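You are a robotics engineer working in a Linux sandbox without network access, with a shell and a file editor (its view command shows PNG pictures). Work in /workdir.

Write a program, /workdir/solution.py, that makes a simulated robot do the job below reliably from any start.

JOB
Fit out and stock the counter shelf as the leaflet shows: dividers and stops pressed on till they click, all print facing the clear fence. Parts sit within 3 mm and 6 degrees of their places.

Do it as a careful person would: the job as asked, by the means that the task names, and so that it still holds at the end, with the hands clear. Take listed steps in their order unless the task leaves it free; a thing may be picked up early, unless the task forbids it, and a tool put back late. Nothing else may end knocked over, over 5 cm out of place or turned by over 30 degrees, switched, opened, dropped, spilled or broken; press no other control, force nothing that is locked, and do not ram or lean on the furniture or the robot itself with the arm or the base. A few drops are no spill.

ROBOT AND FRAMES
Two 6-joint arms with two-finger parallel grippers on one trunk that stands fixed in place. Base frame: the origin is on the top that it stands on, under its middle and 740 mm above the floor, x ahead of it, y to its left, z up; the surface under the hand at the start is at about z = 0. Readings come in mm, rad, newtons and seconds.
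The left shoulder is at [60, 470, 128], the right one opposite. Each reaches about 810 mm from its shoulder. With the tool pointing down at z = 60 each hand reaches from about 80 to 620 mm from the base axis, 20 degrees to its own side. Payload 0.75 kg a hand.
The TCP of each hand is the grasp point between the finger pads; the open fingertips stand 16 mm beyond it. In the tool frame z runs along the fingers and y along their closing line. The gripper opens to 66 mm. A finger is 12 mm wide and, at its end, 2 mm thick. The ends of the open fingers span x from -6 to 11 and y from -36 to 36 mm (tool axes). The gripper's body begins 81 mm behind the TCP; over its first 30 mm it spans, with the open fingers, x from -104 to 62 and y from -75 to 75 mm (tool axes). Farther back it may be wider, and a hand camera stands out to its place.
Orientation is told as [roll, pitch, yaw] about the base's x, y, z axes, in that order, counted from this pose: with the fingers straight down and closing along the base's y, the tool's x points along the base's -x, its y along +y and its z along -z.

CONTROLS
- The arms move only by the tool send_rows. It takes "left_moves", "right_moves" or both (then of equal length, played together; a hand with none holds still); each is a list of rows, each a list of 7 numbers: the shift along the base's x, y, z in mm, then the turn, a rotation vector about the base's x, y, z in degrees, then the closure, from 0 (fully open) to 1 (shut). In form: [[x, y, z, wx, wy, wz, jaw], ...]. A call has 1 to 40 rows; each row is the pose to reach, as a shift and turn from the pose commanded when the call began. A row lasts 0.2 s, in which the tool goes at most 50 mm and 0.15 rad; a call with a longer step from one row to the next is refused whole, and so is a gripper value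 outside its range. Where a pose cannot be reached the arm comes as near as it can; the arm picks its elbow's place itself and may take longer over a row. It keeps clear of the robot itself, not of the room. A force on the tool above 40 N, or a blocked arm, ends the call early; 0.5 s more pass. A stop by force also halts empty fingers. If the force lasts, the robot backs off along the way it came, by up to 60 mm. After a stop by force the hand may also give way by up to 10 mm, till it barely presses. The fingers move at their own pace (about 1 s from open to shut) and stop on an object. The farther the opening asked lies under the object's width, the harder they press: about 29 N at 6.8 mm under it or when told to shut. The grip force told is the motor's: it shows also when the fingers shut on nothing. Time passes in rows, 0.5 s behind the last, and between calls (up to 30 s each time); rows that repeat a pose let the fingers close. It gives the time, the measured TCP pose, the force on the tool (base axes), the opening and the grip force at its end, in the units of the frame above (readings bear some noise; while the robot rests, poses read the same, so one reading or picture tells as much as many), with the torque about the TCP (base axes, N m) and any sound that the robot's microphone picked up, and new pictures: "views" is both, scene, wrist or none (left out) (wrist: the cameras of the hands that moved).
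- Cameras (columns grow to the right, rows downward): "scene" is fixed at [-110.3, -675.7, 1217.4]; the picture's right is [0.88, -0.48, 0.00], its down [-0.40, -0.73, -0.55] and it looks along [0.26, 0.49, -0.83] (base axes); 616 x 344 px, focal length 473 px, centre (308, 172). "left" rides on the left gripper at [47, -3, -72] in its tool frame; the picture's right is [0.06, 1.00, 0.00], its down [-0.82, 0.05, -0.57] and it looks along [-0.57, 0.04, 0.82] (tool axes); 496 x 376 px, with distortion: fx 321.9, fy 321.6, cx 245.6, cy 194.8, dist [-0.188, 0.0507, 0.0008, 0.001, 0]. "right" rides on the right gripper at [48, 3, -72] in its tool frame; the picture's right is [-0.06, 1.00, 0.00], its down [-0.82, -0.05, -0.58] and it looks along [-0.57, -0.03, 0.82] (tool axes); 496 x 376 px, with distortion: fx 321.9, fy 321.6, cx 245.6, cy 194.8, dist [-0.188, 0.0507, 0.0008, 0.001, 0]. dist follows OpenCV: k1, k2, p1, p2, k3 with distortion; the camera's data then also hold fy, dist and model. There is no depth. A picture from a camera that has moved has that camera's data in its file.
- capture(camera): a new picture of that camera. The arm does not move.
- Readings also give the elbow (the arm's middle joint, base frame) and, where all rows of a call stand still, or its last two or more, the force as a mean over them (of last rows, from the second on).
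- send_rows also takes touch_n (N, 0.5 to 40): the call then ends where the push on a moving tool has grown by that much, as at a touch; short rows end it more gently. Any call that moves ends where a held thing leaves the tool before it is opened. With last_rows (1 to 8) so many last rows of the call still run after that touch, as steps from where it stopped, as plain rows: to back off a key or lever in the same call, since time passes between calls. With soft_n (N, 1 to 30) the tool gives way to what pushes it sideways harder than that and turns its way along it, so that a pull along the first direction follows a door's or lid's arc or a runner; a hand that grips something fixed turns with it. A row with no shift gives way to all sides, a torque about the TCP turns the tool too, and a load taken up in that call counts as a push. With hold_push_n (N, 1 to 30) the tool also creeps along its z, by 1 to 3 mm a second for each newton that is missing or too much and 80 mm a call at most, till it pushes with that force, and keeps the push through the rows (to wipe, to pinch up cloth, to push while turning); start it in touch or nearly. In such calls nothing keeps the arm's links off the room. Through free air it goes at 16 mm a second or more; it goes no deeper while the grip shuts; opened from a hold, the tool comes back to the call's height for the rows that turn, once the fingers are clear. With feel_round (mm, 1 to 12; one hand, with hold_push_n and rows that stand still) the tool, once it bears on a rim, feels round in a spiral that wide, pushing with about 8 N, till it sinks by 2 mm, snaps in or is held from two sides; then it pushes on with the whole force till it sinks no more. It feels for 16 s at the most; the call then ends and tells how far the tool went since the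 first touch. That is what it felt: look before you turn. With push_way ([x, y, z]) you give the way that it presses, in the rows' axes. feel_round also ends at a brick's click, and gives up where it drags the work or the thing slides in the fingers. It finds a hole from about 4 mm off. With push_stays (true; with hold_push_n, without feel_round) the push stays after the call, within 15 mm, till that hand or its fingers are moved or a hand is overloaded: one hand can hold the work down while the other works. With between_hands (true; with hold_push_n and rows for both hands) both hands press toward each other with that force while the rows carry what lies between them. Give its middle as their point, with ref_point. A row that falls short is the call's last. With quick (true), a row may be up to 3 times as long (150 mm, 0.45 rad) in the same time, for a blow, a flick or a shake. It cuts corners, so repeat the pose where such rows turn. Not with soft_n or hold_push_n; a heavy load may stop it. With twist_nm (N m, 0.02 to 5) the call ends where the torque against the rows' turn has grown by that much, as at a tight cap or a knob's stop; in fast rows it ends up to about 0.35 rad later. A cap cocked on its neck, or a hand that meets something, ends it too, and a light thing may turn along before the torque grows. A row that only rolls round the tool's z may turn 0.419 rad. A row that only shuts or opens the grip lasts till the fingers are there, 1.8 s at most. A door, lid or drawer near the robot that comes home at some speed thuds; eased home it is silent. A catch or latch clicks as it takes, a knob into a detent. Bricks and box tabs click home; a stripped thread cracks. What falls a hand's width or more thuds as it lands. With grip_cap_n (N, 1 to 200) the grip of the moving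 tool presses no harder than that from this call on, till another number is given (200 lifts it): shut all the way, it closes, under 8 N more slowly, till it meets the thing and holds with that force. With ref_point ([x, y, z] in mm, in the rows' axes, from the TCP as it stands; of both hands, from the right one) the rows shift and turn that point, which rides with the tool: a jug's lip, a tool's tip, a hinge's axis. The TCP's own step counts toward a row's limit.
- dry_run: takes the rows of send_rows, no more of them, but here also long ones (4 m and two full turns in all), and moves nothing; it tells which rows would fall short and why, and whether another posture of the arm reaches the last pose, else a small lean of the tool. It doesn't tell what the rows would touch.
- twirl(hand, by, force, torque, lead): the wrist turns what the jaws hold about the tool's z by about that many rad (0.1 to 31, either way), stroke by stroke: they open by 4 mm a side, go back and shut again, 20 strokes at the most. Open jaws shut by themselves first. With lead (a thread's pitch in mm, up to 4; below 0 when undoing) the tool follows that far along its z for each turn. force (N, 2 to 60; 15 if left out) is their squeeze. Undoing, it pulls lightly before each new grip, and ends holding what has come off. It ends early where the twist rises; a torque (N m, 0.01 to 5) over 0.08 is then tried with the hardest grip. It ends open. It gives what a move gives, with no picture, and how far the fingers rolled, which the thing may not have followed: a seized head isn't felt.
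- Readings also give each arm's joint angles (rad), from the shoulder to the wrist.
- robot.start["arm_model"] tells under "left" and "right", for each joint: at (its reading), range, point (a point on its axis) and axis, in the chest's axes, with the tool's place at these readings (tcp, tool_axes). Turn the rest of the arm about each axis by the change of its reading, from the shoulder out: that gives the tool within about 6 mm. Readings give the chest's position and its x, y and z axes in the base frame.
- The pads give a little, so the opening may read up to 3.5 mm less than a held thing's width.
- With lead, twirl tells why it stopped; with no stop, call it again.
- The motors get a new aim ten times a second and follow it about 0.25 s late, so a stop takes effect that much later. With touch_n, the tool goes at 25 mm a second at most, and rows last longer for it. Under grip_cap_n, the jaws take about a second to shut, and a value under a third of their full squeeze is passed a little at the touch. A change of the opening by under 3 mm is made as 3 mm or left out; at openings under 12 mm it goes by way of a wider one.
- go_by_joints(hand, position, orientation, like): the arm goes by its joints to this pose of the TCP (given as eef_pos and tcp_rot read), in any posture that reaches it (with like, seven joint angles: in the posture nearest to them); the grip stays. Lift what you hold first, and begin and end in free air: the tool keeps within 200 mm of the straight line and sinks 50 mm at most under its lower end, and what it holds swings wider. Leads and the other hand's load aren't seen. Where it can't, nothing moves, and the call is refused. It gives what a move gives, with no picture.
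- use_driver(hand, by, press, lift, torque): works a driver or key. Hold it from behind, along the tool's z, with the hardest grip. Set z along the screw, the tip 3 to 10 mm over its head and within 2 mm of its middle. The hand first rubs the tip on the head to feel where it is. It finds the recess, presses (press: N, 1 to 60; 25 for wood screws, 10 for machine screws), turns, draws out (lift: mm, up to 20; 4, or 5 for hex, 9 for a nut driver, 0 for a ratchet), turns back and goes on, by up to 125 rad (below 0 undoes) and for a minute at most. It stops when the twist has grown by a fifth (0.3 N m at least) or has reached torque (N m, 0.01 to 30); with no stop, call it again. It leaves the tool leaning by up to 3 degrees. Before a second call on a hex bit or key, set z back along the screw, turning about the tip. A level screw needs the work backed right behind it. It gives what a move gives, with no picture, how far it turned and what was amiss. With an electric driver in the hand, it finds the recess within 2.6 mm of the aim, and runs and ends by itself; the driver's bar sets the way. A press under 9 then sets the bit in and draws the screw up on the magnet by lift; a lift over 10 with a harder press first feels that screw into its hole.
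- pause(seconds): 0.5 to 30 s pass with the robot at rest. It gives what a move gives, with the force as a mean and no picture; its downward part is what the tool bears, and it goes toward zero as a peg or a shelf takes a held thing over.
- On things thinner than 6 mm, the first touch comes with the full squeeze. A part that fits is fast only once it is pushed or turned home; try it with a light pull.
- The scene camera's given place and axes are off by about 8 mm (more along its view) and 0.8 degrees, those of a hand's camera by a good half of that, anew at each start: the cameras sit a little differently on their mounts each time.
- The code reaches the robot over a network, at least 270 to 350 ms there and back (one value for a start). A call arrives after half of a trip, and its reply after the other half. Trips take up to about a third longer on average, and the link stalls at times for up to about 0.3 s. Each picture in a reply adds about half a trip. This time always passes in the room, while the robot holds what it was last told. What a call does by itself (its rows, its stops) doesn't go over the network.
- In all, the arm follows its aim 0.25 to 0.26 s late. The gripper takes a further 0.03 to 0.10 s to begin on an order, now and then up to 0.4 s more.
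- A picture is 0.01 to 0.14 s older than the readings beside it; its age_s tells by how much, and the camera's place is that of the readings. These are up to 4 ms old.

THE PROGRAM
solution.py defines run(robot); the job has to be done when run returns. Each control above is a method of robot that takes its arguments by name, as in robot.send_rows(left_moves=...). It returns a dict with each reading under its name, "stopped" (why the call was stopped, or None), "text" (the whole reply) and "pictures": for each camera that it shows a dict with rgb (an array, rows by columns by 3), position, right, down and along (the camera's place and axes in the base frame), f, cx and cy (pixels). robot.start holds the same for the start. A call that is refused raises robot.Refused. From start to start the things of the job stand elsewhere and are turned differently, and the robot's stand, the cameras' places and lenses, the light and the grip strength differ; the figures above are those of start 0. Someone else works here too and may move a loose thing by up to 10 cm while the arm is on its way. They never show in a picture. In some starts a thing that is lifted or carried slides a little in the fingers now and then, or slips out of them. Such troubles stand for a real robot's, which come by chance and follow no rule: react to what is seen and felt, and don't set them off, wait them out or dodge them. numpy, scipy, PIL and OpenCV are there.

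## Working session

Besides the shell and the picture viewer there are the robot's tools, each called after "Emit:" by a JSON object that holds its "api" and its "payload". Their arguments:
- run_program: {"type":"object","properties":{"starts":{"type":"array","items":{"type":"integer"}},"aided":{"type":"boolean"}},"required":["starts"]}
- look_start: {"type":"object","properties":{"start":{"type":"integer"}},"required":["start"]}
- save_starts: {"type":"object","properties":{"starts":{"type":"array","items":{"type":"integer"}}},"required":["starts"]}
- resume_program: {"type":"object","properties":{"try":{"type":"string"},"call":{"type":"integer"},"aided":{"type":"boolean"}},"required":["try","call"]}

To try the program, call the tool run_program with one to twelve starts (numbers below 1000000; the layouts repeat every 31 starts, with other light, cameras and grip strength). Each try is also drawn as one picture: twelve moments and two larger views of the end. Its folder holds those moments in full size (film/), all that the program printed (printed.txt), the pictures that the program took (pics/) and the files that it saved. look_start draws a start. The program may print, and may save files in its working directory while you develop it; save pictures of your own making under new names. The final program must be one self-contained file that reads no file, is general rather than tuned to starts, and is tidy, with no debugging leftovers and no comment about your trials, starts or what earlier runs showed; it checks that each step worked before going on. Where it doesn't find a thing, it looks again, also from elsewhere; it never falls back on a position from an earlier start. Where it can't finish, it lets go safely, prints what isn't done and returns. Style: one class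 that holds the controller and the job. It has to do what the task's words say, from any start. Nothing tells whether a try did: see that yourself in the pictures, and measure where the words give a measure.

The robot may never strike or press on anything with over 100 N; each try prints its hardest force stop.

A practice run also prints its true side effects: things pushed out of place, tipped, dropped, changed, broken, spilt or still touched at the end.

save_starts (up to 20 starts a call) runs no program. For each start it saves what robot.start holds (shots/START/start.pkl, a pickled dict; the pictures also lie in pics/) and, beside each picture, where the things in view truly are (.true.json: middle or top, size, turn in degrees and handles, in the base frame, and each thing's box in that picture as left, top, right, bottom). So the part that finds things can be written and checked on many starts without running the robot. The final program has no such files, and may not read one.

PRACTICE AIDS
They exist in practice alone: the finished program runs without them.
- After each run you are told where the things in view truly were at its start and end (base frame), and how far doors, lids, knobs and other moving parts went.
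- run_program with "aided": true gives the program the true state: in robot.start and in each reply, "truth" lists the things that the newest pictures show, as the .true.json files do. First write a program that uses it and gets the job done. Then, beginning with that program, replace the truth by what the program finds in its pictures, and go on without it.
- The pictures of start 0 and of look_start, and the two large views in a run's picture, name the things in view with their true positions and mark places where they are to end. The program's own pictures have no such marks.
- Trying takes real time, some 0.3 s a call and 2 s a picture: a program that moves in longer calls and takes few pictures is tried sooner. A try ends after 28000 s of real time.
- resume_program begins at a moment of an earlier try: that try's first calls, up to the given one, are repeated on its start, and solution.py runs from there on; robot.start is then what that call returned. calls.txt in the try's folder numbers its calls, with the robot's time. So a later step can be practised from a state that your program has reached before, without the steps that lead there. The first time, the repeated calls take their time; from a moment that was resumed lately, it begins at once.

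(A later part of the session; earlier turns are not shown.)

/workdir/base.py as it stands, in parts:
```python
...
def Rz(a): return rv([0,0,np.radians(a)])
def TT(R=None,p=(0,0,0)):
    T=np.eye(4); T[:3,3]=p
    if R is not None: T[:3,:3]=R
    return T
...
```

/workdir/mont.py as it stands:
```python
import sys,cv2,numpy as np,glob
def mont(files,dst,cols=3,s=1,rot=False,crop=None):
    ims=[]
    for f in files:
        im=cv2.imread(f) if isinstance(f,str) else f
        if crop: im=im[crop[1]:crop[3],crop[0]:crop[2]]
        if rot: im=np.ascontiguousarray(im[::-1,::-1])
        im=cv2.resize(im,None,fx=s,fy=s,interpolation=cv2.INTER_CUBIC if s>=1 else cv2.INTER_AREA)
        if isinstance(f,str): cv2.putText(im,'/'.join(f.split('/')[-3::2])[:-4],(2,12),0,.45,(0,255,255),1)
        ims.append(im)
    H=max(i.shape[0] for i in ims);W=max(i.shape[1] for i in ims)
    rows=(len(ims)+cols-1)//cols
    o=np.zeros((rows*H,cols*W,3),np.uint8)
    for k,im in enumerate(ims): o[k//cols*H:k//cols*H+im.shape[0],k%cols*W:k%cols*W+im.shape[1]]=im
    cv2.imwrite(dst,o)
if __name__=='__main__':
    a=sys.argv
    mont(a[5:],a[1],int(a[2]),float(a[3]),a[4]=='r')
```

Emit:
{"api": "run_program", "payload": {"starts": [0,1,13], "aided": true}}

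```text
start 0: the program ran to its end; ended at 119 s after 65 calls; force stops 0; side effects: none; picture: runs/005_start0/film.png
truly, at the start (base frame, mm): counter shelf middle [260.0, -50.0, 19.0], turned -90.0 degrees; front fence middle [407.0, -239.0, 25.0], turned -90.0 degrees; header board middle [455.0, -239.0, 76.0], turned -90.0 degrees; dish bar pack middle [192.0, -293.0, 34.0], turned -169.0 degrees; freshener pack middle [212.0, -371.0, 45.0], turned 14.0 degrees; rose soap pack middle [554.0, -263.0, 38.0], turned 72.0 degrees; lane divider middle [239.0, 160.0, 28.0], turned -88.0 degrees; lane divider middle [186.0, 199.0, 28.0], turned -84.0 degrees; lane divider middle [222.0, 258.0, 28.0], turned -93.0 degrees; lane divider middle [192.0, 328.0, 28.0], turned -96.0 degrees; back stop middle [117.0, 92.0, 6.0], turned -137.0 degrees; back stop middle [328.0, 119.0, 7.0], turned 0.0 degrees; back stop middle [387.0, 283.0, 6.0], turned -18.0 degrees; panel holder middle [431.0, -239.0, 13.0], turned -90.0 degrees; counter shelf leaflet middle [597.0, 58.0, 133.0], turned -90.0 degrees; figure three tile middle [345.0, 443.0, 35.0], turned -90.0 degrees
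truly, at the end (base frame, mm): counter shelf middle [260.0, -50.0, 19.0], turned -90.0 degrees; front fence middle [407.0, -239.0, 25.0], turned -90.0 degrees; header board middle [455.0, -239.0, 76.0], turned -90.0 degrees; dish bar pack middle [192.0, -293.0, 34.0], turned -169.0 degrees; freshener pack middle [212.0, -371.0, 45.0], turned 14.0 degrees; rose soap pack middle [554.0, -263.0, 38.0], turned 72.0 degrees; lane divider middle [239.0, 160.0, 28.0], turned -88.0 degrees; lane divider middle [186.0, 199.0, 28.0], turned -84.0 degrees; lane divider middle [222.0, 258.0, 28.0], turned -93.0 degrees; lane divider middle [192.0, 328.0, 28.0], turned -96.0 degrees; back stop middle [117.0, 92.0, 6.0], turned -137.0 degrees; back stop middle [328.0, 119.0, 7.0], turned 0.0 degrees; back stop middle [387.0, 283.0, 6.0], turned -18.0 degrees; figure three tile middle [345.0, 443.0, 35.0], turned -90.0 degrees; figure one tile middle [345.0, 491.0, 35.0], turned -90.0 degrees; figure holder middle [310.0, 515.0, 8.0], turned -90.0 degrees
skip left 0 330 0 75
left [225.2  10.4 254.7] [-1.1  1.4 -3.9] [0.2 0.9 0.6] [ 0.8  0.5 -0.1] 2.6364967823028564
left [281.7  47.7 148.1] [-1.6 -0.2 -9.4] [1.7 1.9 0.1] [-0.1 -0.3 -0.4] 3.5802392959594727
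left [237.7  48.6 126.5] [ 0.9  2.5 -8.3] [ 0.9  1.2 -0.1] [-0.1 -0.  -0.3] 4.7529826164245605
left [225.   10.  129.9] [ 0.7  4.4 -3.9] [ 0.4 -0.2  0. ] [ 0.3 -0.1 -0.3] 5.889102935791016
left [237.5 -16.8 129.9] [-0.8  1.6 -4.2] [ 1.3 -0.5 -0.2] [-0.1  0.2 -0.2] 7.030290126800537
!! None chest axes: [[1.0, 0.0, 0.0], [0.0, 1.0, 0.0], [0.0, 0.0, 1.0]]
left [212. -50. 114.] [6.9 8.8 2.9] [-1.   1.3 11. ] [-0.5 -0.4  0.8] 8.036481142044067
left [260.    3.8 122.2] [ -5.3   1.1 -11.6] [ 2.1  1.5 -0.6] [ 0.1 -0.1  0.5] 9.65409255027771
left [260.   21.7 115.5] [-2.5  1.1 -2.3] [ 1.   1.4 -0.1] [ 0.  -0.2  0.3] 10.641063690185547
left [265.9  16.6 115.3] [-4.1 -1.2 -4.7] [ 0.5  0.8 -0.6] [ 0.2  0.1 -0.3] 11.954954624176025
right [211.1 -50.  259.9] [ 0.5 -2.4  3.1] [ 0.1 -0.5 -0.2] [-0.3  0.1  0.2] 14.40628981590271
right [ 225.2 -110.4  254.7] [-1.6  2.2  0.4] [ 0.   1.6 -0.2] [0.1 0.3 0. ] 15.622235536575317
right [ 281.7 -147.7  148.1] [-0.3 -0.7  4.5] [-0.8  1.9 -0. ] [-0.1 -0.1  0.1] 16.861129760742188
right [ 237.7 -148.6  126.5] [ 1.  -1.6  2.3] [0.  1.2 0.1] [-0.   0.1  0.2] 18.066304922103882
right [ 225.  -110.   129.9] [-0.5 -4.7  3.3] [ 0.  -0.2  0.2] [ 0.2 -0.1 -0.4] 19.361218214035034
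right [237.5 -83.2 129.9] [-1.7 -6.1  3. ] [-0.9 -0.9  0.6] [ 0.2 -0.1 -0.4] 20.494579553604126
right [212. -50. 114.] [-0.3 -2.9  5.4] [ 0.7 -0.5 -0.3] [ 0.7 -0.3  0.3] 21.71193814277649
right [ 260.  -103.8  122.2] [-3.4 -3.1 -2.5] [-0.8  2.4  0.4] [ 0.4 -0.2  0.2] 23.142648220062256
right [ 260.  -121.7  115.5] [-1.7 -6.3  3.2] [-0.3  1.8 -0.4] [-0.5 -0.1 -0.1] 24.092172384262085
right [ 265.9 -116.6  115.3] [-3.8 -4.3  3.5] [0.2 0.8 0.2] [0.  0.4 0.3] 25.504586219787598

start 1: the program ran to its end; ended at 119 s after 63 calls; force stops 0; side effects: none; picture: runs/005_start1/film.png
truly, at the start (base frame, mm): counter shelf middle [289.0, -5.0, 19.0], turned 87.0 degrees; front fence middle [460.0, -142.0, 25.0], turned -89.0 degrees; header board middle [508.0, -142.0, 76.0], turned -89.0 degrees; dish bar pack middle [43.0, -153.0, 34.0], turned 173.0 degrees; freshener pack middle [310.0, -240.0, 45.0], turned -66.0 degrees; rose soap pack middle [153.0, -308.0, 38.0], turned 97.0 degrees; lane divider middle [362.0, 202.0, 28.0], turned -106.0 degrees; lane divider middle [284.0, 254.0, 28.0], turned -93.0 degrees; lane divider middle [295.0, 305.0, 28.0], turned -94.0 degrees; lane divider middle [289.0, 360.0, 28.0], turned -104.0 degrees; back stop middle [112.0, 105.0, 6.0], turned -43.0 degrees; back stop middle [490.0, 306.0, 6.0], turned -57.0 degrees; back stop middle [195.0, 440.0, 6.0], turned -44.0 degrees; figure four tile middle [325.0, 517.0, 35.0], turned -90.0 degrees; figure three tile middle [395.0, 493.0, 35.0], turned -90.0 degrees; figure five tile middle [325.0, 565.0, 35.0], turned -90.0 degrees
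truly, at the end (base frame, mm): counter shelf middle [289.0, -5.0, 19.0], turned 87.0 degrees; front fence middle [460.0, -142.0, 25.0], turned -89.0 degrees; header board middle [508.0, -142.0, 76.0], turned -89.0 degrees; dish bar pack middle [43.0, -153.0, 34.0], turned 173.0 degrees; freshener pack middle [310.0, -240.0, 45.0], turned -66.0 degrees; rose soap pack middle [153.0, -308.0, 38.0], turned 97.0 degrees; lane divider middle [362.0, 202.0, 28.0], turned -106.0 degrees; lane divider middle [284.0, 254.0, 28.0], turned -93.0 degrees; lane divider middle [295.0, 305.0, 28.0], turned -94.0 degrees; lane divider middle [289.0, 360.0, 28.0], turned -104.0 degrees; back stop middle [112.0, 105.0, 6.0], turned -43.0 degrees; back stop middle [490.0, 306.0, 6.0], turned -57.0 degrees; back stop middle [195.0, 440.0, 6.0], turned -44.0 degrees; figure five tile middle [325.0, 565.0, 35.0], turned -90.0 degrees; thumb nut middle [240.0, 555.0, 8.0], turned -90.0 degrees; figure holder middle [360.0, 565.0, 8.0], turned -90.0 degrees
skip left 0 330 0 75
left [254.2  55.4 254.7] [-0.6 -0.9 -4.2] [0.4 0.1 0.3] [-0.1  0.6  0.3] 2.319784641265869
left [310.7  92.7 148.1] [-2.1 -1.3 -6.3] [1.  1.3 0. ] [ 0.4  0.4 -0.3] 3.4234211444854736
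left [266.7  93.6 126.5] [ 0.2  2.6 -8.6] [0.7 0.7 0.1] [-0.2 -0.2  0.4] 4.639256238937378
left [254.   55.  129.9] [-1.4  5.1 -4.9] [ 1.  -0.3  0. ] [0.2 0.3 0.3] 5.819849729537964
left [266.5  28.2 129.9] [-0.9  4.7 -4.8] [ 1.7 -0.1 -0.4] [-0.2  0.2  0. ] 6.992527961730957
left [241.  -5. 114.] [ 1.4  1.5 -4.5] [ 0.6 -0.5  0.6] [ 0.2 -0.1  0.2] 8.058970212936401
left [289.   48.8 122.2] [ -4.    1.4 -12.5] [ 1.1  1.2 -0. ] [-0.2  0.1 -0.5] 9.649353265762329
left [289.   66.7 115.5] [ 0.5  4.6 -3.2] [0.2 0.9 0.3] [ 0.1 -0.5 -0.2] 10.569287300109863
left [294.9  61.6 115.3] [-3.5  0.8 -2.8] [ 0.1  0.  -0.5] [0.5 0.  0. ] 11.81459355354309
skip right 0 330 0 75
right [254.2 -65.4 254.7] [ 0.9 -1.9 -6.4] [-0.1 -0.1 -0.3] [-0.3  0.1 -0.6] 13.88738751411438
right [ 310.7 -102.7  148.1] [-0.   1.5 -5.6] [-0.4  1.3 -0.2] [ 0.3 -0.1  0.5] 15.154683113098145
right [ 266.7 -103.6  126.5] [ 2.7 -1.8 -5.3] [-0.7  0.4 -0. ] [-0.   0.6  0. ] 16.226048946380615
right [254.  -65.  129.9] [ 2.1 -5.2 -2.3] [-1.3 -0.5  0.1] [ 0.1 -0.2 -0.1] 17.409378051757812
right [266.5 -38.2 129.9] [ 1.2 -4.1 -3.6] [-1.9 -0.2  0.3] [-0.2  0.4  0.3] 18.577250003814697
right [241.  -5. 114.] [ 2.5 -2.2  0.2] [-0.9 -0.7 -0.9] [ 0.4 -0.3  0.3] 19.665587425231934
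right [289.  -58.8 122.2] [-1.2 -1.2 -9.9] [-0.7  1.   0.2] [-0.2  0.3  0.4] 21.179513454437256
right [289.  -76.7 115.5] [ 0.5 -3.4 -1.5] [ 0.2  0.4 -0.1] [ 0.4 -0.2  0.2] 22.125680923461914
right [294.9 -71.6 115.3] [-1.8 -1.1 -1.7] [-0.4 -0.3  0.7] [ 0.3 -0.4  0.4] 23.454540729522705

start 13: the program ran to its end; ended at 117 s after 65 calls; force stops 0; side effects: none; picture: runs/005_start13/film.png
truly, at the start (base frame, mm): counter shelf middle [243.0, -14.0, 19.0], turned -23.0 degrees; front fence middle [453.0, -205.0, 25.0], turned -92.0 degrees; header board middle [501.0, -207.0, 76.0], turned -92.0 degrees; dish bar pack middle [326.0, -289.0, 34.0], turned 30.0 degrees; freshener pack middle [207.0, -201.0, 45.0], turned -99.0 degrees; rose soap pack middle [148.0, -340.0, 38.0], turned 40.0 degrees; lane divider middle [370.0, 174.0, 28.0], turned -61.0 degrees; lane divider middle [228.0, 183.0, 28.0], turned -82.0 degrees; lane divider middle [211.0, 278.0, 28.0], turned -92.0 degrees; lane divider middle [254.0, 231.0, 28.0], turned -90.0 degrees; back stop middle [368.0, 248.0, 6.0], turned -115.0 degrees; back stop middle [412.0, 318.0, 6.0], turned 55.0 degrees; back stop middle [500.0, 221.0, 6.0], turned 118.0 degrees; counter shelf leaflet middle [649.0, 81.0, 133.0], turned -89.0 degrees; panel holder middle [477.0, -206.0, 13.0], turned -92.0 degrees; figure three tile middle [395.0, 493.0, 35.0], turned -90.0 degrees
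truly, at the end (base frame, mm): counter shelf middle [243.0, -14.0, 19.0], turned -23.0 degrees; front fence middle [453.0, -205.0, 25.0], turned -92.0 degrees; header board middle [501.0, -207.0, 76.0], turned -92.0 degrees; dish bar pack middle [326.0, -289.0, 34.0], turned 30.0 degrees; freshener pack middle [207.0, -201.0, 45.0], turned -99.0 degrees; rose soap pack middle [148.0, -340.0, 38.0], turned 40.0 degrees; lane divider middle [370.0, 174.0, 28.0], turned -61.0 degrees; lane divider middle [228.0, 183.0, 28.0], turned -82.0 degrees; lane divider middle [211.0, 278.0, 28.0], turned -92.0 degrees; lane divider middle [254.0, 231.0, 28.0], turned -90.0 degrees; back stop middle [368.0, 248.0, 6.0], turned -115.0 degrees; back stop middle [412.0, 318.0, 6.0], turned 55.0 degrees; back stop middle [500.0, 221.0, 6.0], turned 118.0 degrees; figure four tile middle [325.0, 517.0, 35.0], turned -90.0 degrees; figure three tile middle [395.0, 493.0, 35.0], turned -90.0 degrees; thumb nut middle [240.0, 555.0, 8.0], turned -90.0 degrees
skip left 0 330 0 75
left [208.2  46.4 254.7] [ 1.7  0.7 -2.1] [-0.1  0.8  0.7] [-0.2  0.4  0.3] 2.367088556289673
left [264.7  83.7 148.1] [-1.2 -0.6 -5.1] [1.3 2.  0.1] [-0.5 -0.4  0.5] 3.511751890182495
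left [220.7  84.6 126.5] [ 1.7  0.8 -3.4] [ 0.4  0.9 -0.4] [ 0.2  0.6 -0.2] 4.7557690143585205
left [208.   46.  129.9] [0.9 4.6 0.4] [ 0.3 -0.4 -0. ] [ 0.   0.1 -0.1] 5.955348968505859
left [220.5  19.2 129.9] [-1.2  3.8 -0.2] [ 1.5 -0.8 -0.5] [-0.  -0.1 -0.7] 7.092822551727295
!! None chest axes: [[1.0, 0.0, 0.0], [0.0, 1.0, 0.0], [0.0, 0.0, 1.0]]
left [195. -14. 114.] [ 9.7 15.7  4.6] [-0.8  2.4 18.4] [-0.6  0.2 -0.7] 8.094467639923096
left [243.   39.8 122.2] [-2.7 -3.3 -6.1] [ 1.9  2.2 -0.8] [ 0.5 -0.2  0.1] 9.669525861740112
left [243.   57.7 115.5] [-0.5  0.   1.7] [1.2 2.1 0.1] [-0.4 -0.3  0.3] 10.595279455184937
left [248.9  52.6 115.3] [-2.2 -3.9  1.9] [-0.6  1.5 -0.5] [0.3 0.3 0.1] 11.8734712600708
right [194.1 -14.  259.9] [ 3.  -1.1 -2.5] [-1.5 -0.8  0.3] [0.  0.1 0.2] 14.00723385810852
right [208.2 -74.4 254.7] [-0.4  3.5 -7. ] [-1.   0.1 -0.2] [-0.1  0.2 -0. ] 15.166635513305664
right [ 264.7 -111.7  148.1] [-0.3  0.8 -5.4] [-0.4  1.1  0.1] [-0.4 -0.2 -0.1] 16.29488468170166
right [ 220.7 -112.6  126.5] [ 3.6 -1.5 -4.4] [-0.4  0.2 -0.1] [-0.5  0.1 -0.6] 17.467638969421387
right [208.  -74.  129.9] [ 1.3 -4.5 -1.8] [-1.3 -0.7 -0.1] [-0.2  0.2  0.2] 18.717477083206177
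right [220.5 -47.2 129.9] [-2.9 -3.1 -2.7] [-2.  -0.2  0.6] [-0.2  0.1 -0.5] 19.751841068267822
!! None chest axes: [[1.0, 0.0, 0.0], [0.0, 1.0, 0.0], [0.0, 0.0, 1.0]]
right [195. -14. 114.] [  9.4 -11.2   3.7] [  0.3   1.5 -13.3] [-0.   0.  -0.8] 20.681184768676758
right [243.  -67.8 122.2] [-4.3  1.8 -7.1] [-1.4  1.5  0.6] [-0.3  0.1  0.5] 22.13170552253723
right [243.  -85.7 115.5] [-1.4 -1.2 -0.9] [-0.9  1.7  0. ] [-0.1 -0.3  0.2] 23.092912197113037
right [248.9 -80.6 115.3] [-4.1  1.9 -0.7] [-0.2  0.7  0.8] [ 0.6 -0.1 -0.3] 24.3325834274292
```

```bash
ls /workdir/runs
```

```text
002_start1
004_start0
005_start0
005_start1
005_start13
```

```bash
cd /workdir; ls runs/005_start1/pics/*.png | wc -l; P=runs/005_start1/pics; python3 mont.py v/a.png 4 0.9 r $(ls $P/*_left.png | tail -n +2 | head -20); 
```

```text
32
```

View /workdir/v/a.png

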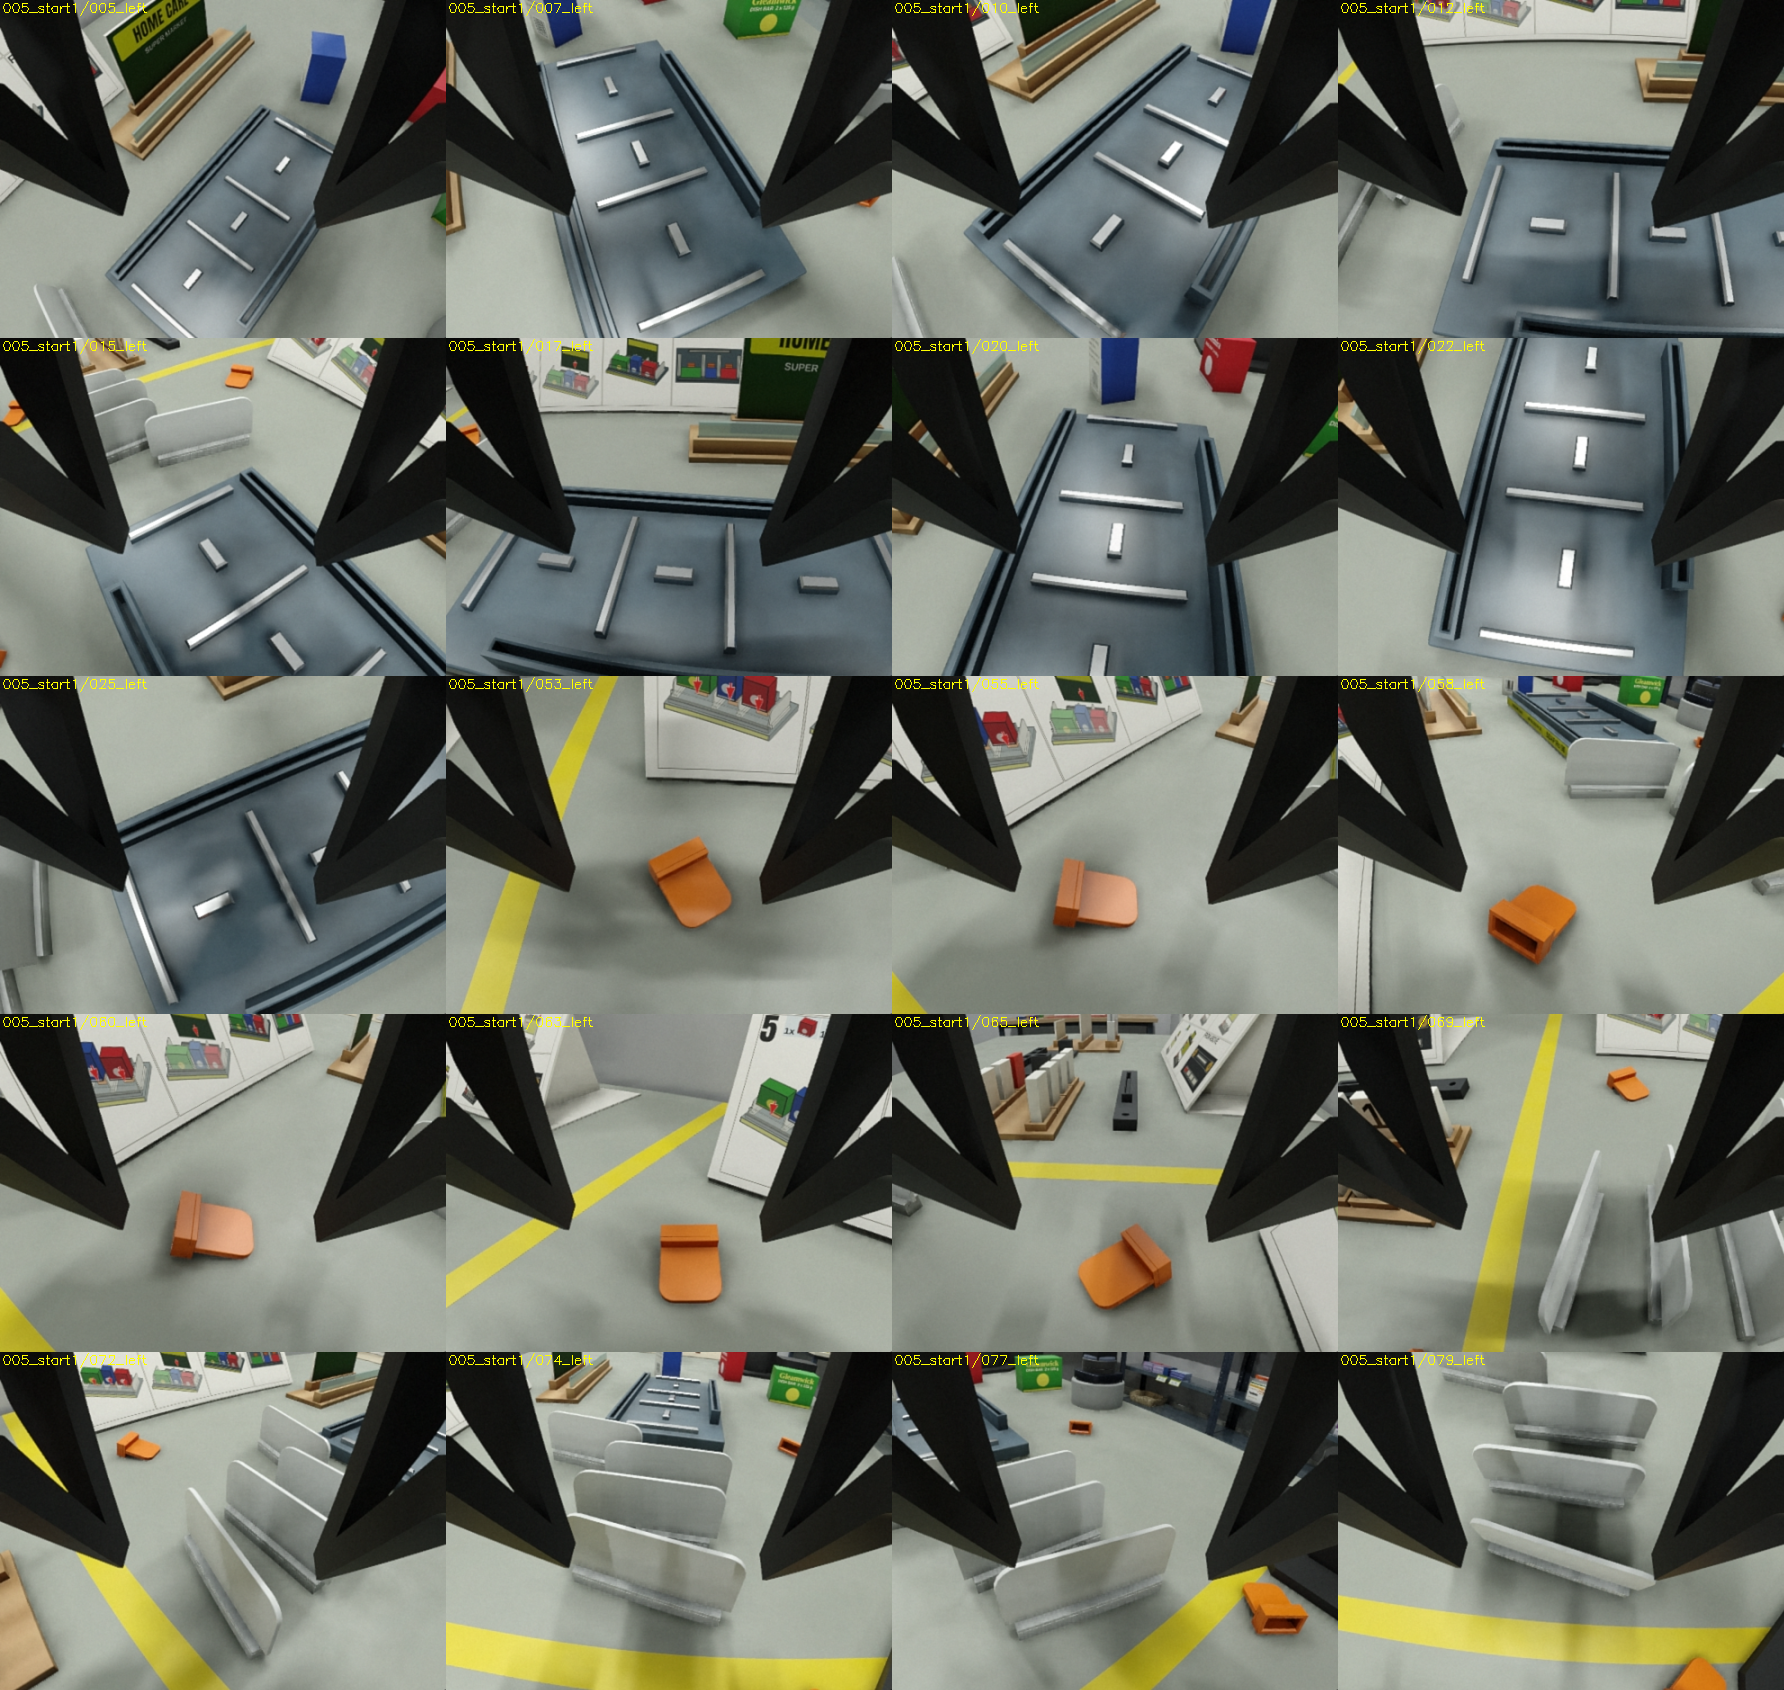

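```bash
cd /workdir; P=runs/005_start1/pics; python3 - <<'E'
import cv2,numpy as np
from mont import mont
P='runs/005_start1/pics/'
def c(f,x,y,w,h,s,g=1):
    im=cv2.imread(P+f)[::-1,::-1][y:y+h,x:x+w].astype(float)
    im=np.clip((im-im.mean())*g+128,0,255).astype(np.uint8)
    return cv2.resize(im,None,fx=s,fy=s,interpolation=cv2.INTER_CUBIC)
a=np.hstack([c('055_left.png',165,180,125,125,4,1.3),c('058_left.png',150,210,125,125,4,1.3),c('063_left.png',210,215,125,125,4,1.3)])
b=np.hstack([c('074_left.png',115,150,250,170,3,2.2),c('072_left.png',180,170,250,170,3,2.2)])
d=np.hstack([c('058_left.png',225,50,150,102,5,2.2),c('069_left.png',200,190,250,170,3,2.2)])
cv2.imwrite('v/a.png',np.vstack([a,b,d]))
E
```

```text
(no output)
```

View /workdir/v/a.png

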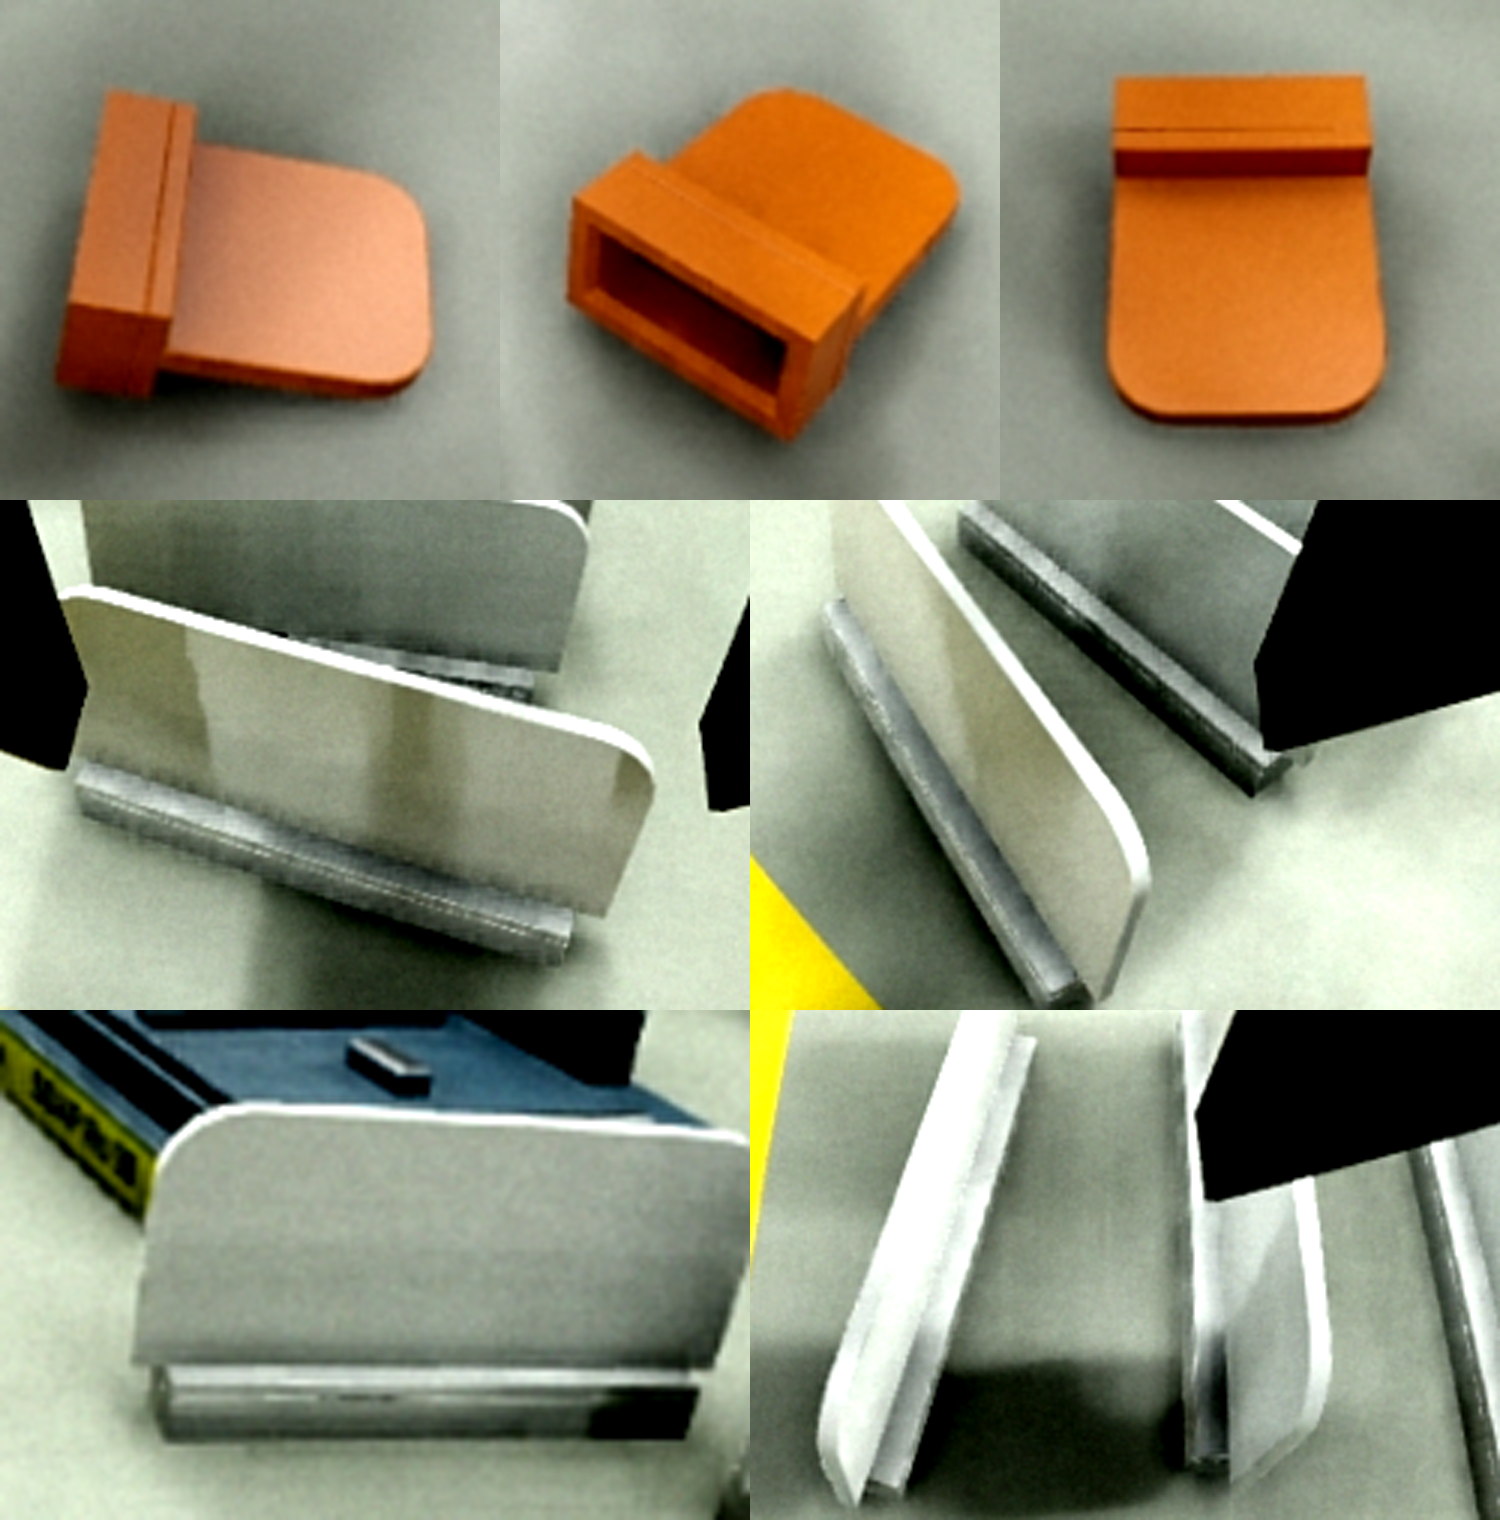

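```bash
cd /workdir; python3 - <<'E'
import cv2,numpy as np
P='runs/005_start13/pics/'
import glob
from mont import mont
mont(sorted(glob.glob(P+'*_right.png'))[1:7]+sorted(glob.glob(P+'*_left.png'))[1:7],'v/a.png',4,.8,True)
E
```

```text
(no output)
```

View /workdir/v/a.png

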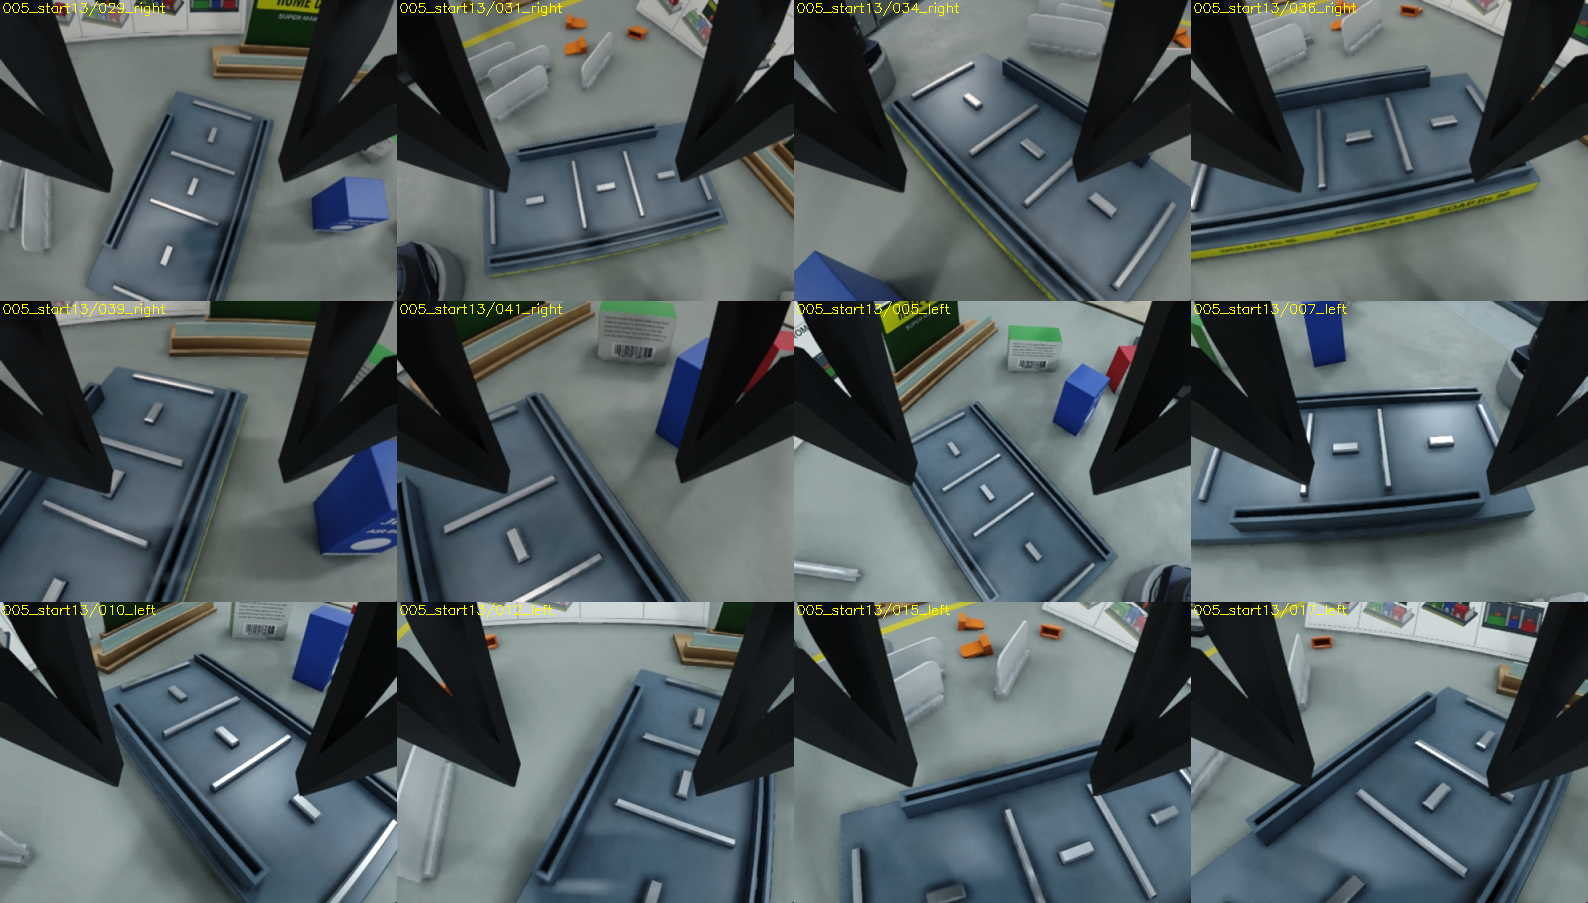

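```bash
cd /workdir; cat > vis0.py <<'E'
from base import *
def inv(T):
    R=T[:3,:3].T; return TT(R,-R@T[:3,3])
def tf(T,P): return np.asarray(P,float)@T[:3,:3].T+T[:3,3]
class View:
    def __init__(s,pic):
        s.rgb=pic['rgb']; s.h,s.w=s.rgb.shape[:2]
        R=Rot.from_matrix(np.array([pic['right'],pic['down'],pic['along']]).T).as_matrix()
        s.T=TT(R,pic['position']); s.f=np.array([pic['f'],pic.get('fy',pic['f'])]); s.c=np.array([pic['cx'],pic['cy']])
        s.d=np.array(pic.get('dist',np.zeros(5)),float)
    def pix(s,P):
        z=np.maximum(P[...,2],1.); x=P[...,0]/z; y=P[...,1]/z; r=np.minimum(x*x+y*y,1.6); k1,k2,p1,p2,k3=s.d
        g=1+r*(k1+r*(k2+r*k3))
        return np.stack([x*g+2*p1*x*y+p2*(r+2*x*x),y*g+p1*(r+2*y*y)+2*p2*x*y],-1)*s.f+s.c
    def rays(s,uv):
        K=np.array([[s.f[0],0,s.c[0]],[0,s.f[1],s.c[1]],[0,0,1]])
        n=cv2.undistortPointsIter(np.asarray(uv,float).reshape(-1,1,2),K,s.d,None,None,(3,20,1e-6))[:,0]
        return np.c_[n,np.ones(len(n))]
def truth(r):
    tr={}
    for t in r['truth'] if isinstance(r['truth'],list) else r['truth']['things']: tr.setdefault(t['name'],[]).append(t)
    return tr
E
python3 - <<'E'
from vis0 import *
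L=pickle.load(open('runs/005_start13/log.pkl','rb'))
S=truth(L[0][2])['counter shelf'][0]; Ts=TT(Rz(S['yaw']),[*S['centre'][:2],0])
r=[x for x in L if x[1]=='right'][0][2]; v=View(r['pictures']['right'])
print(truth(r)['counter shelf'])
x,y=np.meshgrid(np.arange(-180,180,.25),np.arange(110,-110,-.25))
uv=v.pix(tf(inv(v.T)@Ts,np.stack([x,y,x*0+14],-1))).astype(np.float32)
im=cv2.remap(v.rgb,uv[...,0],uv[...,1],cv2.INTER_CUBIC)[...,::-1].copy()
for k in range(-160,161,20): cv2.line(im,(int((k+180)*4),0),(int((k+180)*4),10),(0,0,255)); cv2.putText(im,str(k),(int((k+180)*4),22),0,.4,(0,0,255))
for k in range(-100,101,20): cv2.line(im,(0,int((110-k)*4)),(10,int((110-k)*4)),(0,0,255)); cv2.putText(im,str(k),(12,int((110-k)*4)),0,.4,(0,0,255))
cv2.imwrite('v/a.png',im)
E
```

```text
[{'name': 'counter shelf', 'centre': [243.0, -14.0, 19.0], 'size': [296.0, 156.0, 38.0], 'yaw': -23.0, 'tilt': 0, 'foot_top_z': [0.0, 38.0]}]
```

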